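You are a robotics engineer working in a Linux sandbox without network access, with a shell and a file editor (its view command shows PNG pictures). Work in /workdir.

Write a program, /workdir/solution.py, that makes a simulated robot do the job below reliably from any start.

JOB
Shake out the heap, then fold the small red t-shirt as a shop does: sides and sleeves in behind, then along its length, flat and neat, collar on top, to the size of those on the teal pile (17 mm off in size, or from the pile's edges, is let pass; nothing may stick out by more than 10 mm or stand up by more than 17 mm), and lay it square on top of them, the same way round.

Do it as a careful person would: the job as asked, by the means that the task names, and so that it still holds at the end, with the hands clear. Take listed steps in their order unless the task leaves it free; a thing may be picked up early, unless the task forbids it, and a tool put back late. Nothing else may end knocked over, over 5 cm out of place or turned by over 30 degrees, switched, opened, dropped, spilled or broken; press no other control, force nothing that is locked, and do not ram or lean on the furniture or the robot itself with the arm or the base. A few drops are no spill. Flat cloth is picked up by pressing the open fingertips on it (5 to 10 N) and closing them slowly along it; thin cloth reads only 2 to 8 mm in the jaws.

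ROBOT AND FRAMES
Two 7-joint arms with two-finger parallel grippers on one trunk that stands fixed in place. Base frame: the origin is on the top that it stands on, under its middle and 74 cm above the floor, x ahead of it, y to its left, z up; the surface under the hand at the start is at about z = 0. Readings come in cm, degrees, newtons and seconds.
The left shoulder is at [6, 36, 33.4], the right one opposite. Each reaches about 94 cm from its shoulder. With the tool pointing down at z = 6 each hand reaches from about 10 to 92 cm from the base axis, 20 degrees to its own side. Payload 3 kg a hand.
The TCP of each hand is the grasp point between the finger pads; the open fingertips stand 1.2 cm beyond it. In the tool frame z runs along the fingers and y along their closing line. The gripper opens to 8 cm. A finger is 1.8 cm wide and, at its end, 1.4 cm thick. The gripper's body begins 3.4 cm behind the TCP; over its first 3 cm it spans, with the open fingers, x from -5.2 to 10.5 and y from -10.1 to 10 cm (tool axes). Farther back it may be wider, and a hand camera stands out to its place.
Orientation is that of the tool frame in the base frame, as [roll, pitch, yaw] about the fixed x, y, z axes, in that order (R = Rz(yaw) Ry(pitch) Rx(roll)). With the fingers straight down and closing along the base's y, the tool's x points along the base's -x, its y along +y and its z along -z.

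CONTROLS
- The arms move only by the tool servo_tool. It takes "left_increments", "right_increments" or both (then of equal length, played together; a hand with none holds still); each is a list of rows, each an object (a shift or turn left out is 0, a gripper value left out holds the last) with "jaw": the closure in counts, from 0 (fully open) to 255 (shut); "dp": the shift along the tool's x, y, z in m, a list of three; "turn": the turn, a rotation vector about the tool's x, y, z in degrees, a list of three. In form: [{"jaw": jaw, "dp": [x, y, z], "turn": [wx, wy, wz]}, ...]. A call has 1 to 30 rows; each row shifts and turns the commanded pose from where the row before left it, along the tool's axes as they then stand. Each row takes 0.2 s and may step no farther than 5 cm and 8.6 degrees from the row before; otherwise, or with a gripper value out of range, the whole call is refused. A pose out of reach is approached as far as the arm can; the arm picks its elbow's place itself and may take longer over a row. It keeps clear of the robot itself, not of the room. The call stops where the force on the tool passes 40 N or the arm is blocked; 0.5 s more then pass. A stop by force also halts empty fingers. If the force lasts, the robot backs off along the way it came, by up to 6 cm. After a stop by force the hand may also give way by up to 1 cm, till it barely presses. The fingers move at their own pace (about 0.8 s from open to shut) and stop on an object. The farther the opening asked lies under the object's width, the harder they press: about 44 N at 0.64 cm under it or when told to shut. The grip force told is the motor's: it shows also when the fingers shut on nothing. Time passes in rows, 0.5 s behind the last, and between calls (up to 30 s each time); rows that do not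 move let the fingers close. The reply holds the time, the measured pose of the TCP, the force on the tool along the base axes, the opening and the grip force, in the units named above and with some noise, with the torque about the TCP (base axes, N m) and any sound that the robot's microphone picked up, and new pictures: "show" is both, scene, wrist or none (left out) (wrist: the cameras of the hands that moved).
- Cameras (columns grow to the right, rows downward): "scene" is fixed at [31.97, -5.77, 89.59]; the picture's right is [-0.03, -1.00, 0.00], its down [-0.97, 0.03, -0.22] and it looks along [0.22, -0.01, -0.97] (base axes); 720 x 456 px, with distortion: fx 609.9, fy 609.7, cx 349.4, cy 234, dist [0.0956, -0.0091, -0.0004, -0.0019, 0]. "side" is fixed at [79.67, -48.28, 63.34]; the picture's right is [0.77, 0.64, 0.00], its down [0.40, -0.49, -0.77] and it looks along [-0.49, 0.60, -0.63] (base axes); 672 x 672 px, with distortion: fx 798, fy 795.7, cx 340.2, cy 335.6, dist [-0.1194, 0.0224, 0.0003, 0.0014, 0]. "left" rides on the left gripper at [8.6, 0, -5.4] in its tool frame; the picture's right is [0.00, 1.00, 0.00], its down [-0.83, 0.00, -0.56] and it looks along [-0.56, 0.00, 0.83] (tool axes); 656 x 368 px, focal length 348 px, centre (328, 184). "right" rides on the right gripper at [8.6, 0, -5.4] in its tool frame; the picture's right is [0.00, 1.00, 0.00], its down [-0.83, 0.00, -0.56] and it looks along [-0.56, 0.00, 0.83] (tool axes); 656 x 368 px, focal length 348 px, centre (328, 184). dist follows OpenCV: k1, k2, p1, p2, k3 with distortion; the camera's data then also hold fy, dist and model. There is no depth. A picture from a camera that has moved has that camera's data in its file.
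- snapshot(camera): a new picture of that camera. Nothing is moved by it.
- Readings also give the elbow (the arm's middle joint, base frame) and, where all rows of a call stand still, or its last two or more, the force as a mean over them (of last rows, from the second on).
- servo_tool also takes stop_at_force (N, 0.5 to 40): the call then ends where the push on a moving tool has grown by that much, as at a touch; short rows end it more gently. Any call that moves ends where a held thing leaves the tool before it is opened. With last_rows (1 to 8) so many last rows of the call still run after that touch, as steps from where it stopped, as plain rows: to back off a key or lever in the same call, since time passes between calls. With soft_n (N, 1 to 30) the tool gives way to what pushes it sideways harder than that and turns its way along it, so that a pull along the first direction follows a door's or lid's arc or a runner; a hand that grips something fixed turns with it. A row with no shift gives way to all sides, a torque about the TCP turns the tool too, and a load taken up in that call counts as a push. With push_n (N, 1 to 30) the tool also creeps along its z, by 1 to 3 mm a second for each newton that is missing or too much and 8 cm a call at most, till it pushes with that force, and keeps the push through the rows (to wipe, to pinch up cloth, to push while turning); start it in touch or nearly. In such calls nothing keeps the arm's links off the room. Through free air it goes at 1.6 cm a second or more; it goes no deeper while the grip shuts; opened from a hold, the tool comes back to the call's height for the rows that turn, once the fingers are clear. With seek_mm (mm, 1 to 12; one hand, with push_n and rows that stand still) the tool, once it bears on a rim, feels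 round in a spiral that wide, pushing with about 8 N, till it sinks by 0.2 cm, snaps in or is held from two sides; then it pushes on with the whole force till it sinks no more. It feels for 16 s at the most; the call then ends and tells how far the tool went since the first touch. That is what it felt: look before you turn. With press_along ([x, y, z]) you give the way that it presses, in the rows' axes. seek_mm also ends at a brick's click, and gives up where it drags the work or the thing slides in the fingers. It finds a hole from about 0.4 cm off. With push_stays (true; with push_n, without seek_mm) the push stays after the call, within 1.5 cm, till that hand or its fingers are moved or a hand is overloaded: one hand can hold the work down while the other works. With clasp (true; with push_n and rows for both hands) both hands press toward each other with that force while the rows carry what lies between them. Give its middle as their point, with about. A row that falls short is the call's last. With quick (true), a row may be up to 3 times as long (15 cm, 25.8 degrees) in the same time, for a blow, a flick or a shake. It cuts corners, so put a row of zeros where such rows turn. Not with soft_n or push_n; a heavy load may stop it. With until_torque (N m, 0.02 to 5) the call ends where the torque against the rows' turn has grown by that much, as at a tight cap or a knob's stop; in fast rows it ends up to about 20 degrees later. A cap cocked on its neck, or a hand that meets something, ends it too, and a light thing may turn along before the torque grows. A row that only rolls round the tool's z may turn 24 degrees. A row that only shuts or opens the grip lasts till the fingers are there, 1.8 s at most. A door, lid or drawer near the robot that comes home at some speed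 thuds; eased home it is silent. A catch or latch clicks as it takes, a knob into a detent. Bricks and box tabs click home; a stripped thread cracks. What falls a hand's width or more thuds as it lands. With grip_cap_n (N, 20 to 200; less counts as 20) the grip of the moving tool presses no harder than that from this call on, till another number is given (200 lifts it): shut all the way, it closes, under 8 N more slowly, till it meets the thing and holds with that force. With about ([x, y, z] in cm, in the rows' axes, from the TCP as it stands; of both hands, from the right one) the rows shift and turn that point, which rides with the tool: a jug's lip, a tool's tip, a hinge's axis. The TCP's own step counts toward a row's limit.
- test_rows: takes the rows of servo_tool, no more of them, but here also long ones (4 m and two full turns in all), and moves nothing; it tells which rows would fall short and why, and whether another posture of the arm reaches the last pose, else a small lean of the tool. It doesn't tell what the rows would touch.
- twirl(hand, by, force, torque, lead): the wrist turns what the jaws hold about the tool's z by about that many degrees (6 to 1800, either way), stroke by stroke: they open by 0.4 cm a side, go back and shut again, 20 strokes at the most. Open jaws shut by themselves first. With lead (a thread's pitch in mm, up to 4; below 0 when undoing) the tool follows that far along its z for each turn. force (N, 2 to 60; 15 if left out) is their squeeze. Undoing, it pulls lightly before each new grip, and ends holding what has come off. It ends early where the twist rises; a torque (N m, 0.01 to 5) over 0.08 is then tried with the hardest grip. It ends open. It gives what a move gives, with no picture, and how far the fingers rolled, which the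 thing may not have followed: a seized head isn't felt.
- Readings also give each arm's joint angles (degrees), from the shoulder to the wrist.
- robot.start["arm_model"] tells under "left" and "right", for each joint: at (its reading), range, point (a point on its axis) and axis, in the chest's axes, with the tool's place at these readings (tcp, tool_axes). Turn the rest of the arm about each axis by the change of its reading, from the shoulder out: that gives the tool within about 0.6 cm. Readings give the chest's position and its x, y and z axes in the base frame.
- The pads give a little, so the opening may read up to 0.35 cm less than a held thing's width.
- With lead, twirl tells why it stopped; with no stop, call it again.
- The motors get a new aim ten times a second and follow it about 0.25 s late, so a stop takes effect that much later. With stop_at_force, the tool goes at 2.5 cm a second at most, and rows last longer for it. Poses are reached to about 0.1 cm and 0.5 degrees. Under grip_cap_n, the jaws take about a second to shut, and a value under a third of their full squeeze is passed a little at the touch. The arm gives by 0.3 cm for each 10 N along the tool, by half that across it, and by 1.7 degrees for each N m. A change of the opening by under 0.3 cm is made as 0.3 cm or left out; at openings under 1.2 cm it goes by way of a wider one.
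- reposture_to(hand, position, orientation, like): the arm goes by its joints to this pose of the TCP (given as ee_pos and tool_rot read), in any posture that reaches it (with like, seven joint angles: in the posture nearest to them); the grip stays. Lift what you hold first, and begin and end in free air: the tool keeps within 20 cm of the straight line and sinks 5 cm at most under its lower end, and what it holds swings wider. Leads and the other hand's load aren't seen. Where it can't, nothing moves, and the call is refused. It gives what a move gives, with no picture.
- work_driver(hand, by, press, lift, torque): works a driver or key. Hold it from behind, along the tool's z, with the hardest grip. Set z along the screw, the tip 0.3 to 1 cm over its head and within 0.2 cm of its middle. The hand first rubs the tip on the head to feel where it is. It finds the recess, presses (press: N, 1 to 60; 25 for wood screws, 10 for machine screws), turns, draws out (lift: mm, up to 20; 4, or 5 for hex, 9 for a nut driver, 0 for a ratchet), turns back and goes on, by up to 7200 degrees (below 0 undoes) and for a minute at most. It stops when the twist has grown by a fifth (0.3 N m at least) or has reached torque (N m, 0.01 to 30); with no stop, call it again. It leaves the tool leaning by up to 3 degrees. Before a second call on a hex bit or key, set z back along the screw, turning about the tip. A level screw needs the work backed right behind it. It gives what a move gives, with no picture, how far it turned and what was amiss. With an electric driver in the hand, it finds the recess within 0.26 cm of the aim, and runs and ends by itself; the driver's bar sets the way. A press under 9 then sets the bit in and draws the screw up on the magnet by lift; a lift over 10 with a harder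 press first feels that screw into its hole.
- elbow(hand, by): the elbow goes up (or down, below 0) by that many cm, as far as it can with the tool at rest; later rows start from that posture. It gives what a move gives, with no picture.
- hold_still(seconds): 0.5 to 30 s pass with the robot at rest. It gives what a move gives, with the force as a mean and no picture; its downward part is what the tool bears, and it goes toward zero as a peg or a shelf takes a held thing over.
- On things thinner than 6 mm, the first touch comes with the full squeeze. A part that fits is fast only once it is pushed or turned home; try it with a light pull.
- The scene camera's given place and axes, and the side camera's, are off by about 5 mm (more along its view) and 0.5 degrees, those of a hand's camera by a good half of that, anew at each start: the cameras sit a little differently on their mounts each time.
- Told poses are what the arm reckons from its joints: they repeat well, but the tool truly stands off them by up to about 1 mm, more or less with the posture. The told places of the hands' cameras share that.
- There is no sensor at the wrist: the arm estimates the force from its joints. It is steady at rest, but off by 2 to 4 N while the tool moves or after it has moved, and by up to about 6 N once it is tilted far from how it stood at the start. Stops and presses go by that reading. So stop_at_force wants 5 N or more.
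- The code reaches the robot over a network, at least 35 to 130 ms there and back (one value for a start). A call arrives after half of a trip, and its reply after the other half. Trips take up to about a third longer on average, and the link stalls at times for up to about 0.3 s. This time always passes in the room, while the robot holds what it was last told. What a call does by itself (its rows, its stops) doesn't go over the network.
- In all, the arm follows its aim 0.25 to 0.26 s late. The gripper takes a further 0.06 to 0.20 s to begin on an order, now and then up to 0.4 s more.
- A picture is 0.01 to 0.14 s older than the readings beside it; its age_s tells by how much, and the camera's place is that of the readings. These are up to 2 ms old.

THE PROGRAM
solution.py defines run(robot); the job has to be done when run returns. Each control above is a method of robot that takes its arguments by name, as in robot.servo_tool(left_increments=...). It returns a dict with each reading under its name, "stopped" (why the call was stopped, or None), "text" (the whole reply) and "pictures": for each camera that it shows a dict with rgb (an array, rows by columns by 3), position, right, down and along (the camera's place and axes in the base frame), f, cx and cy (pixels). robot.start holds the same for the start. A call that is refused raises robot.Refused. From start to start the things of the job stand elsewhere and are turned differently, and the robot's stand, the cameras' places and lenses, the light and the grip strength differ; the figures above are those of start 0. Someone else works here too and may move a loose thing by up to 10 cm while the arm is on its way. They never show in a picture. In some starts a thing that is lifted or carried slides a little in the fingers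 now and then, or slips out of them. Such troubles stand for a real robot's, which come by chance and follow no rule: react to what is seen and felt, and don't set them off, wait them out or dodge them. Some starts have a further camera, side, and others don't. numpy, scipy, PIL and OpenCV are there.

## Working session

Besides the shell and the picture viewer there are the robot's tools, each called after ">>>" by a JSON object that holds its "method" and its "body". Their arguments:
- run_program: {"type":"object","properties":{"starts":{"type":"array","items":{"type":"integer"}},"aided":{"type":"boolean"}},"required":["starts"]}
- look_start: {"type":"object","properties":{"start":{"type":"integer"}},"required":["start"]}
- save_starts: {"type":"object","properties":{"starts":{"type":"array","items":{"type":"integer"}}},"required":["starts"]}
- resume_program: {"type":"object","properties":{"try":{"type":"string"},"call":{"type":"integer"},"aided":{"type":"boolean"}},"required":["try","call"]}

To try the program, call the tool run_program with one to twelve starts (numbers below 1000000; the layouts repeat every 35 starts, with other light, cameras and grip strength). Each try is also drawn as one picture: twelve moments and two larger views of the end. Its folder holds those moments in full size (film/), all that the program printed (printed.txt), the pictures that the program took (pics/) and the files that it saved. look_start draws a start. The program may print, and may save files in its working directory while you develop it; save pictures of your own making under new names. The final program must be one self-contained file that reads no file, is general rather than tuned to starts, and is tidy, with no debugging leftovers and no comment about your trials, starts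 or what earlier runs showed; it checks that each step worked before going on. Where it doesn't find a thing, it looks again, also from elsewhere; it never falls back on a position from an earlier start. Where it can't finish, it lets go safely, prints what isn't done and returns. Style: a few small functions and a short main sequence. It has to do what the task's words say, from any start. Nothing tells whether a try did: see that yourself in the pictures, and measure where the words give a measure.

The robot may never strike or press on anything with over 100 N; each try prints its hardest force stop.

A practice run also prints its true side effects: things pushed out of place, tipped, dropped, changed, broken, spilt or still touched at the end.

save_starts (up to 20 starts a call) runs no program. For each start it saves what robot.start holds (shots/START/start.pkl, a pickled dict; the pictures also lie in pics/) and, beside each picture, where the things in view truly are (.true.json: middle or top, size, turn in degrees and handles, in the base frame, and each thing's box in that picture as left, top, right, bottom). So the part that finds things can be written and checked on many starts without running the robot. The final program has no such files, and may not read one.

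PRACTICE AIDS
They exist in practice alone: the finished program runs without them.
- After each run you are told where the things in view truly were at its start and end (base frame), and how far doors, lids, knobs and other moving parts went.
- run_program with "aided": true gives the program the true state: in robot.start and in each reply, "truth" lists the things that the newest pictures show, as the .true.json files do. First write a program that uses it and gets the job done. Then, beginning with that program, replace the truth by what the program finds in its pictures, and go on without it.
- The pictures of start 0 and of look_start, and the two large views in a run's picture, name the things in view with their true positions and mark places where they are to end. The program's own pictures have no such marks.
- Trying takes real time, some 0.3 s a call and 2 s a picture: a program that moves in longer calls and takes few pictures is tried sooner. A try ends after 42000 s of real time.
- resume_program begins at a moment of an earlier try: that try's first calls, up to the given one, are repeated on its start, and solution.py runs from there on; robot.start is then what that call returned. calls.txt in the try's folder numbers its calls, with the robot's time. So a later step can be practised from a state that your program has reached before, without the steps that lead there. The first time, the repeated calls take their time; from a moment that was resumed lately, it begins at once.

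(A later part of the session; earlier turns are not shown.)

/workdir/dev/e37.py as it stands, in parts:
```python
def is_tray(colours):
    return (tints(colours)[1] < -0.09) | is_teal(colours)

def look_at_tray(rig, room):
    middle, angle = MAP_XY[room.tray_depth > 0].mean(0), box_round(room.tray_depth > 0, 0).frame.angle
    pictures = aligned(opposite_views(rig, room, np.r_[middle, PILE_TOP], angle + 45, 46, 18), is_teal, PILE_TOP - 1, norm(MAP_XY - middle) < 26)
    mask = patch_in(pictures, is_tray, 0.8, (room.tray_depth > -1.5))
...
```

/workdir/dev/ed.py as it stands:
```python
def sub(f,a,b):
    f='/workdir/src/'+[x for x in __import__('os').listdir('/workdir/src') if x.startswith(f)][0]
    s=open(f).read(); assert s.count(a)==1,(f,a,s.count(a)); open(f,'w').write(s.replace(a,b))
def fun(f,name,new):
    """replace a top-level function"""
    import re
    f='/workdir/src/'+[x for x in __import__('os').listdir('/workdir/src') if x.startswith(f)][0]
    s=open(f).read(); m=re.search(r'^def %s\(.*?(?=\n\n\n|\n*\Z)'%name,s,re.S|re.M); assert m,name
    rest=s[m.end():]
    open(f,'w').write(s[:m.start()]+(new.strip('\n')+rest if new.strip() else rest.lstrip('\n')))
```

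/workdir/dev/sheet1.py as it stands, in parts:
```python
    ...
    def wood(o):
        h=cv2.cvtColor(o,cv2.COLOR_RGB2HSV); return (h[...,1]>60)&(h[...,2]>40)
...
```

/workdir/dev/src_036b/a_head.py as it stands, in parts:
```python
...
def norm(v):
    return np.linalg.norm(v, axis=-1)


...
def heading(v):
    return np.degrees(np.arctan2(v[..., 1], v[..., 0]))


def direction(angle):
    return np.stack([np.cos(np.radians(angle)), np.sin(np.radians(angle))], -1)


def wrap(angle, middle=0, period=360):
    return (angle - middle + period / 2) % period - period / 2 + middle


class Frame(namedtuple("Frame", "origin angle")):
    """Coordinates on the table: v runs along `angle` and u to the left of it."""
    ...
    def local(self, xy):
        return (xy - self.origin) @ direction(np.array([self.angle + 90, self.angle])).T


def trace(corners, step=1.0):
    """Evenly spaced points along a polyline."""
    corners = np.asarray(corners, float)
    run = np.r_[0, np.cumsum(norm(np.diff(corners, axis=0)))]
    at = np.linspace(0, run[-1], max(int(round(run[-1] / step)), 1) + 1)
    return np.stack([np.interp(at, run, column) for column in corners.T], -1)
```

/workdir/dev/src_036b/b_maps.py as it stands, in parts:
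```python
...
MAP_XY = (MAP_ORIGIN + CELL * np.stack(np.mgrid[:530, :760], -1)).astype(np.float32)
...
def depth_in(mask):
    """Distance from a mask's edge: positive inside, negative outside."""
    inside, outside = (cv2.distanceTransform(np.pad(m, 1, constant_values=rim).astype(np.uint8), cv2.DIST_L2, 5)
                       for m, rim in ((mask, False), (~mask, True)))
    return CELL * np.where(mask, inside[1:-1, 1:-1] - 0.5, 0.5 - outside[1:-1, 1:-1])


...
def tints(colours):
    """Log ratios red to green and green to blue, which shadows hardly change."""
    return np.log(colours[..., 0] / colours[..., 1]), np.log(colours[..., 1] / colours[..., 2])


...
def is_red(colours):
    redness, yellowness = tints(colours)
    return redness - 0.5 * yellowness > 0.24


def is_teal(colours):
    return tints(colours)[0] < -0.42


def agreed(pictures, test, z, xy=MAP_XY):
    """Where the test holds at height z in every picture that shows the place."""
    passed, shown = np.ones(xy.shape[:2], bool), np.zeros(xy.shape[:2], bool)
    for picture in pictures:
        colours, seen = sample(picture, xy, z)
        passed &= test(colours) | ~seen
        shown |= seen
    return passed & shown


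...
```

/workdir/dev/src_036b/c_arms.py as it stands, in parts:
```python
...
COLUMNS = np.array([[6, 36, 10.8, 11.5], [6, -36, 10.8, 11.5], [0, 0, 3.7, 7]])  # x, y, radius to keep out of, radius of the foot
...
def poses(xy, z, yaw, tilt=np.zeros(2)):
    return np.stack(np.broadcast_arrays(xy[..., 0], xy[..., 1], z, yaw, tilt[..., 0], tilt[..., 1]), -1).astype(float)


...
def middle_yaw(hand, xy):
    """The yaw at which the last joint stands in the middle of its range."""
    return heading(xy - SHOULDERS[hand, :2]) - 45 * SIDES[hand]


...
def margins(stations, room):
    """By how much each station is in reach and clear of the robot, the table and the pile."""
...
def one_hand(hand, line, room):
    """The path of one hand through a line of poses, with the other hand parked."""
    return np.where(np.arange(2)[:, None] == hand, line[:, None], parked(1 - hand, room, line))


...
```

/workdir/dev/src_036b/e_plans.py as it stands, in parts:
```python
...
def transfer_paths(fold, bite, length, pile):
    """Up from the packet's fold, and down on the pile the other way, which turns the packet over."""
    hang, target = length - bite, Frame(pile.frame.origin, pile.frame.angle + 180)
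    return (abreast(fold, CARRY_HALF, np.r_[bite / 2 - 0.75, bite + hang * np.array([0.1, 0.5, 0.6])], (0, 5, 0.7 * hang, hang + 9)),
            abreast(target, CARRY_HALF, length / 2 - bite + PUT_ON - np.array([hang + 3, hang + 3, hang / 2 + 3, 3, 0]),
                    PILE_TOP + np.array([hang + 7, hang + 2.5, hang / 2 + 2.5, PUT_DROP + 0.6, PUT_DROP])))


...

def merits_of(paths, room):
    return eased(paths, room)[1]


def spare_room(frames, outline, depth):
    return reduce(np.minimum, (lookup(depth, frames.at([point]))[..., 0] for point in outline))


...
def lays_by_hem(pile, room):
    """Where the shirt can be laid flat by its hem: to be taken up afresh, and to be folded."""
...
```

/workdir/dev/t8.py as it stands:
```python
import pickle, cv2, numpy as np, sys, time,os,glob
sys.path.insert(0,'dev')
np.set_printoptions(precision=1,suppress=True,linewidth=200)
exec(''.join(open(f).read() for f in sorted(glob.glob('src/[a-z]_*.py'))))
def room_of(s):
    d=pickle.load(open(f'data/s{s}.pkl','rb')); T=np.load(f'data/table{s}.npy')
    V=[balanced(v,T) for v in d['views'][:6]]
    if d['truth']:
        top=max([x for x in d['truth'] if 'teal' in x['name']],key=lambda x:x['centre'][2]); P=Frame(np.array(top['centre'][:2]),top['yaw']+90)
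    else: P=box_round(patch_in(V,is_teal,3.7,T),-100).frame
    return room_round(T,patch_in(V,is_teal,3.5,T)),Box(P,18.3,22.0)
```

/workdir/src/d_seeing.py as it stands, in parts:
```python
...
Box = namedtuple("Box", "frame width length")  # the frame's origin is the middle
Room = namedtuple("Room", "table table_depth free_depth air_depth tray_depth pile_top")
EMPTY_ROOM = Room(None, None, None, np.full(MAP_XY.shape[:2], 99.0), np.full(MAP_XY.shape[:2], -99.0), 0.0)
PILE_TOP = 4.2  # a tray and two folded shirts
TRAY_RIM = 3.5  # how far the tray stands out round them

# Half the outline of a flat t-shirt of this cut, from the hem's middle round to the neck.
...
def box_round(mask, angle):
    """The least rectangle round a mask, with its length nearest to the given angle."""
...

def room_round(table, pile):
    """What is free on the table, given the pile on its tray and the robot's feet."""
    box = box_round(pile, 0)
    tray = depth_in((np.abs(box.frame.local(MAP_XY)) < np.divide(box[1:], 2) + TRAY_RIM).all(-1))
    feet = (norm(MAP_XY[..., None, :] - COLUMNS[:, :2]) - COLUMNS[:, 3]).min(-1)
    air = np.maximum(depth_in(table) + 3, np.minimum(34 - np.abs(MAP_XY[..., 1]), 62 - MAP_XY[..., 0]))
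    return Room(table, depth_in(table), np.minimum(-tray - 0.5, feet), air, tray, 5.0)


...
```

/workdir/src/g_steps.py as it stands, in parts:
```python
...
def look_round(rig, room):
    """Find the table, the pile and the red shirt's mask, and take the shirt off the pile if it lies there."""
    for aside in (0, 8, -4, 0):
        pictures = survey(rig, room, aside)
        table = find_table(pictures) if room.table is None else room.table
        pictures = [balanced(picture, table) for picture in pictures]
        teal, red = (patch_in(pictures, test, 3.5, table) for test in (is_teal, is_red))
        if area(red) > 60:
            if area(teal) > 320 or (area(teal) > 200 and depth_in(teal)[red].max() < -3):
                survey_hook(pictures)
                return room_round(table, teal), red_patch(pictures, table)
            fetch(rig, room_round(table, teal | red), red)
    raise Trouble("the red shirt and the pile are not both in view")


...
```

View /workdir/viz/a.jpg

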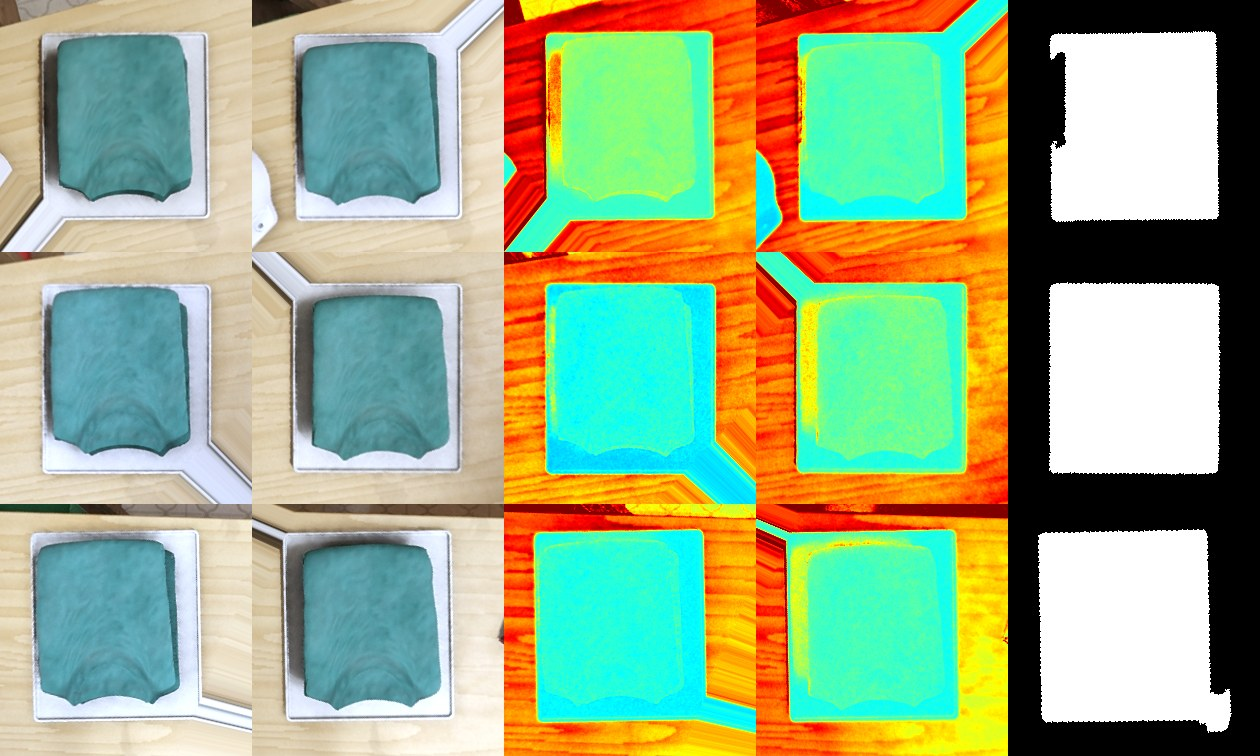

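```bash
cd /workdir; python - <<'F'
exec(open('/workdir/dev/ed.py').read())
sub('b','''def agreed(''','''def is_tray(colours):
    """The tray and the shirts on it are less yellow than the wood."""
    return (tints(colours)[1] < -0.09) | is_teal(colours) | is_red(colours)


def agreed(''')
sub('d','''TRAY_RIM = 3.5  # how far the tray stands out round them
''','''TRAY_RIM = 3.5  # how far the tray stands out round them at the most
TRAY_HALF = np.array([12.1, 13.6])
TRAY = trace(TRAY_HALF * [(1, 1), (1, -1), (-1, -1), (-1, 1), (1, 1)])
''')
sub('d','"table table_depth free_depth','"table table_depth feet_depth free_depth')
sub('d','Room(None, None, None, ','Room(None, None, None, None, ')
fun('d','room_round','''
def room_round(table, pile):
    """What is free on the table, given the pile on its tray and the robot's feet."""
    tray = depth_in((np.abs(pile.frame.local(MAP_XY)) < np.divide(pile[1:], 2) + TRAY_RIM).all(-1))
    feet = (norm(MAP_XY[..., None, :] - COLUMNS[:, :2]) - COLUMNS[:, 3]).min(-1)
    air = np.maximum(depth_in(table) + 3, np.minimum(34 - np.abs(MAP_XY[..., 1]), 62 - MAP_XY[..., 0]))
    return Room(table, depth_in(table), feet, np.minimum(-tray - 0.5, feet), air, tray, 5.0)
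''')
sub('g','room_round(table, teal),','room_round(table, box_round(teal, 0)),')
sub('g','room_round(table, teal | red)','room_round(table, box_round(teal | red, 0))')
sub('e','''def merits_of(''','''def slide_paths(tray, shift, room):
    """Paths on the tray's rim and their margins: each hand pushing from behind, then each hand pulling from ahead."""
    paths = []
    for (turn, tilt, period), hand in product(((180, 20, 360), (0, 0, 180)), BOTH):
        side = wrap(tray.angle, heading(shift) + turn, 90)
        rim = tray.origin + (np.abs(direction(side - tray.angle + 90)) @ TRAY_HALF - 0.5) * direction(side)
        yaw = wrap(side + 180, middle_yaw(hand, rim + shift / 2), period)
        paths.append(one_hand(hand, poses(np.linspace(rim, rim + shift, 26), 1.6, yaw, -tilt * direction(side)), room))
    return paths, margins(np.array(paths), room._replace(pile_top=-1)).min(1)


def merits_of(''')
F
sed -i 's/room_round(T,patch_in(V,is_teal,3.5,T))/room_round(T,box_round(patch_in(V,is_teal,3.5,T),0))/' dev/t8.py
cat > dev/t44.py <<'F'
exec(open('dev/t8.py').read())
for s in map(int,sys.argv[1:]):
    room,pile=room_of(s)
    for dist,turn in [(0,0)]+list(product((7,14,21),(0,90,180,270))):
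        shift=dist*direction(pile.frame.angle+turn); there=pile._replace(frame=Frame(pile.frame.origin+shift,pile.frame.angle))
        spare=spare_room(there.frame,TRAY,np.minimum(room.table_depth+2,room.feet_depth))
        out,back=(slide_paths(pile.frame,shift,room)[1],slide_paths(there.frame,-shift,room)[1][:2]) if dist else (np.zeros(1),np.zeros(1))
        if dist and (spare<0 or out.max()<-5 or back.max()<-5): continue
        r=room_round(room.table,there._replace(width=19.3,length=23)); R,F=lays_by_hem(there,r)
        put=merits_of(transfer_paths(there.frame,3,22,there)[1],r)
        print(s,dist,'%4.0f'%wrap(pile.frame.angle+turn),'sp %.1f'%spare,out,back,'fold',np.array([l.merit for l in F]),'put %.1f'%put.max(),flush=True)
F
(python dev/t44.py 19 30 27 16 3 > /tmp/a.txt 2>&1 &  python dev/t44.py 10 4 18 29 13 > /tmp/b.txt 2>&1; wait); cat /tmp/a.txt /tmp/b.txt
```

```text
19 0  162 sp 5.8 [0.] [0.] fold [-11.4 -13.9] put 1.3
19 7  162 sp 13.0 [-4.2 -0.9  4.1  2.6] [4.1 2.6] fold [-11.6 -13.6] put 1.5
19 7 -108 sp 6.8 [ 4.1 -2.7  4.1  2.6] [-2.5  2.6] fold [-17.8 -23.6] put 1.3
19 7   72 sp 5.0 [-1.5  2.6  4.1  1.7] [ 4.1 -7.1] fold [-8.4 -7.3] put 1.7
19 14  162 sp 18.8 [-4.2 -0.9  4.1  2.6] [-0.6  2.6] fold [-10.5 -13.8] put 1.7
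19 14 -108 sp 7.7 [ 4.1 -3.4  4.1  2.6] [-3.5  2.6] fold [-7.3 -9.9] put 1.4
19 14   72 sp 4.1 [-1.5  2.6  4.1 -6.4] [  4.1 -13.4] fold [-5.  -5.1] put 1.4
19 21  162 sp 12.0 [-4.2 -0.9 -3.2  2.6] [-7.2  0.1] fold [ -7.8 -13.9] put 1.5
19 21 -108 sp 8.7 [ 4.1 -4.3  1.2  2.6] [-5.8  2.6] fold [-3.5 -5.9] put 1.7
19 21   72 sp 3.1 [ -1.5   2.6   3.8 -12.7] [  2.  -19.8] fold [-0.3 -3.4] put 2.0
30 0 -175 sp 5.6 [0.] [0.] fold [-5.9 -7.5] put 2.0
30 7 -175 sp 12.5 [  0.6 -11.5   3.5   2.7] [3.5 2.7] fold [ -6.1 -11.1] put 1.3
30 7  -85 sp 3.7 [ 3.5 -8.   3.5  2.7] [-4.5  2.7] fold [ -9.6 -13. ] put 1.4
30 7   95 sp 7.5 [-3.6  2.7  3.5 -7.4] [  3.5 -13.4] fold [ 0.7 -5.3] put 1.0
30 14 -175 sp 14.5 [  0.6 -11.5   2.3   2.7] [-1.4  2.7] fold [ -6.2 -11.1] put 1.2
30 14  -85 sp 1.9 [ 3.5 -8.   3.5  2.7] [-5.3  2.7] fold [-14.4 -17.2] put 1.5
30 14   95 sp 9.4 [ -3.6   2.7   3.5 -12.8] [  3.5 -19. ] fold [ 2.  -1.9] put 1.1
30 21 -175 sp 9.2 [  0.6 -11.5  -3.3   2.7] [-5.4 -0.4] fold [-6.1 -5.4] put 1.0
30 21  -85 sp 0.1 [ 3.5 -8.   2.3  2.7] [-6.   2.7] fold [-8.6 -8. ] put 1.2
30 21   95 sp 3.4 [ -3.6   2.7   0.7 -18.3] [ -1.1 -24.7] fold [2.3 0.2] put -0.3
27 0 -162 sp 3.3 [0.] [0.] fold [ 0.8 -0.4] put -6.6
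27 7  -72 sp 2.7 [  3.  -30.9   3.  -11.7] [-0.6 -1.6] fold [ 1.1 -0.8] put -2.4
27 7  108 sp 3.9 [  1.3 -12.3   3.  -30.2] [  3.  -36.8] fold [ 1.6 -0.2] put -21.3
27 14  -72 sp 2.2 [  3.  -30.9   3.  -11.7] [-2.4 -1.6] fold [ 0.7 -1.3] put -0.3
27 14  108 sp 2.1 [  1.3 -12.7   3.  -36.1] [  3.  -42.8] fold [ 1.5 -0.6] put -26.6
27 21  -72 sp 1.7 [  3.  -30.9   3.   -6.7] [-3.8 -1.6] fold [-0.4 -2.4] put 1.3
27 21  108 sp 2.1 [  1.3 -17.6   3.  -42.1] [  3. -49.] fold [ 1.5 -0.5] put -32.0
16 0 -139 sp 5.8 [0.] [0.] fold [-0.6 -4. ] put -1.3
16 7 -139 sp 6.5 [ 3.  -3.1 -0.3 -2.8] [-2.6  2. ] fold [-1.3 -4.1] put 0.3
16 7  -49 sp 6.9 [-15.6  -9.    3.5   3. ] [2.4 3. ] fold [-5.6 -5.8] put 1.0
16 14  -49 sp 7.9 [-15.6  -5.6   3.5   3. ] [2.4 3. ] fold [ -9.5 -12.5] put 1.6
16 21  -49 sp 8.9 [-15.6  -5.6   3.5   3. ] [2.4 3. ] fold [-13.8 -19.4] put 1.3
3 0 -171 sp 7.3 [0.] [0.] fold [ 0.3 -0.7] put -3.5
3 7  -81 sp 7.4 [  3.  -30.5   0.   -9.6] [ 0.4 -9.6] fold [ 0.1 -0.8] put 0.7
3 7   99 sp 7.1 [  0.7 -13.3   3.  -29.7] [  3.  -36.9] fold [ 0.7 -0.5] put -18.1
3 14  -81 sp 7.5 [  3.  -30.5   0.   -9.6] [-1.7 -9.6] fold [-3.6 -1.8] put -15.4
3 14   99 sp 2.1 [  0.6 -12.    3.  -36.1] [  3.  -43.4] fold [ 0.7 -0.8] put -24.0
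3 21  -81 sp 7.6 [  1.  -30.5   0.   -9.6] [-3.4 -9.6] fold [-4.  -3.9] put -0.8
3 21   99 sp 2.1 [  0.6 -15.8   3.  -42.6] [  3.  -49.9] fold [ 0.6 -0.9] put -30.1
10 0 -146 sp -0.8 [0.] [0.] fold [-0.5  0.9] put -12.4
10 7  -56 sp 6.3 [-20.  -19.1   3.5   3. ] [1.1 3. ] fold [-0.7 -4. ] put -0.7
10 14  -56 sp 8.0 [-20.  -19.1   3.5   3. ] [1.1 3. ] fold [-3.5 -5.6] put 1.1
10 21  -56 sp 9.6 [-20.  -19.1   3.5   3. ] [1.1 3. ] fold [ -9.7 -11.4] put 1.6
4 0 -103 sp 0.5 [0.] [0.] fold [-6.1 -0.7] put -0.3
4 7 -103 sp 2.8 [-10.6  -9.9   2.    3. ] [-4.2 -1.5] fold [-4.4 -1.3] put -0.2
4 7  -13 sp 1.5 [-23.5  -7.2   2.    3. ] [2.  2.8] fold [-2.  -4.4] put 0.1
4 14 -103 sp 2.7 [-10.6  -9.9   2.   -4.7] [-4.2 -9.2] fold [-2.8 -1.8] put 0.0
4 21 -103 sp 2.7 [-10.6  -9.9   3.3 -13.4] [ -4.6 -14.8] fold [-2.7 -1.5] put -0.1
18 0 -128 sp 3.0 [0.] [0.] fold [-1.8 -4.6] put -2.8
18 7 -128 sp 8.1 [ -1.4 -12.3   2.1   3. ] [-1.4  3. ] fold [-3.2 -5. ] put 1.1
18 7  -38 sp 2.5 [-15.1  -4.7   2.1   3. ] [2.1 3. ] fold [-4.  -7.7] put 1.2
18 14 -128 sp 1.7 [ -1.4 -12.3  -1.4   1.7] [-7.3 -3.9] fold [-3.6 -4.9] put 0.3
18 14  -38 sp 1.9 [-15.1  -4.7   2.1   3. ] [2.1 3. ] fold [ -4.  -14.7] put 1.5
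18 21  -38 sp 1.5 [-15.1  -4.7   2.1   3. ] [2.1 3. ] fold [-11.4 -16.1] put 1.8
29 0 -162 sp 4.9 [0.] [0.] fold [2.  0.3] put -4.8
29 7  -72 sp 3.7 [  2.7 -25.9   2.7  -3.4] [-2.2  2.3] fold [ 2.1 -0.7] put 1.0
29 7  108 sp 6.2 [ -0.7  -4.    2.7 -25.3] [  2.7 -31.5] fold [1.5 0.4] put -7.6
29 14  -72 sp 2.7 [  2.7 -25.9   2.7  -3.4] [-3.6  2.3] fold [ 1.8 -1.9] put 1.7
29 14  108 sp 6.1 [ -0.7  -8.5   2.7 -30.9] [  2.7 -37.3] fold [2.4 0.3] put -22.7
29 21  -72 sp 1.7 [  2.7 -25.9   2.7  -3.4] [-4.7  2.3] fold [-0.4 -4.2] put 1.1
29 21  108 sp 2.1 [ -0.7 -13.4   2.7 -36.6] [  2.7 -43.2] fold [2.1 0.3] put -27.7
13 0  150 sp 5.7 [0.] [0.] fold [-23.9 -23. ] put 1.3
13 7 -120 sp 4.6 [  3.  -20.9   3.    4.1] [3.  4.1] fold [-23.3 -21.9] put 1.8
13 7   60 sp 7.2 [  3.    4.1   3.  -20.1] [  3.  -27.9] fold [-24.  -21.3] put 1.7
13 14 -120 sp 3.3 [  3.  -20.9   3.    4.1] [1.1 4.1] fold [-24.6 -21.9] put 0.8
13 14   60 sp 8.3 [  3.    4.1   3.  -27. ] [  2.9 -34.9] fold [-23.7 -22.8] put 0.9
13 21 -120 sp 2.1 [  3.  -20.9   3.    4.1] [-0.9  4.1] fold [-25.5 -24. ] put -1.1
13 21   60 sp 1.9 [  3.   -4.8   3.  -34. ] [ -4.  -41.8] fold [-10.1 -10. ] put -19.1
```

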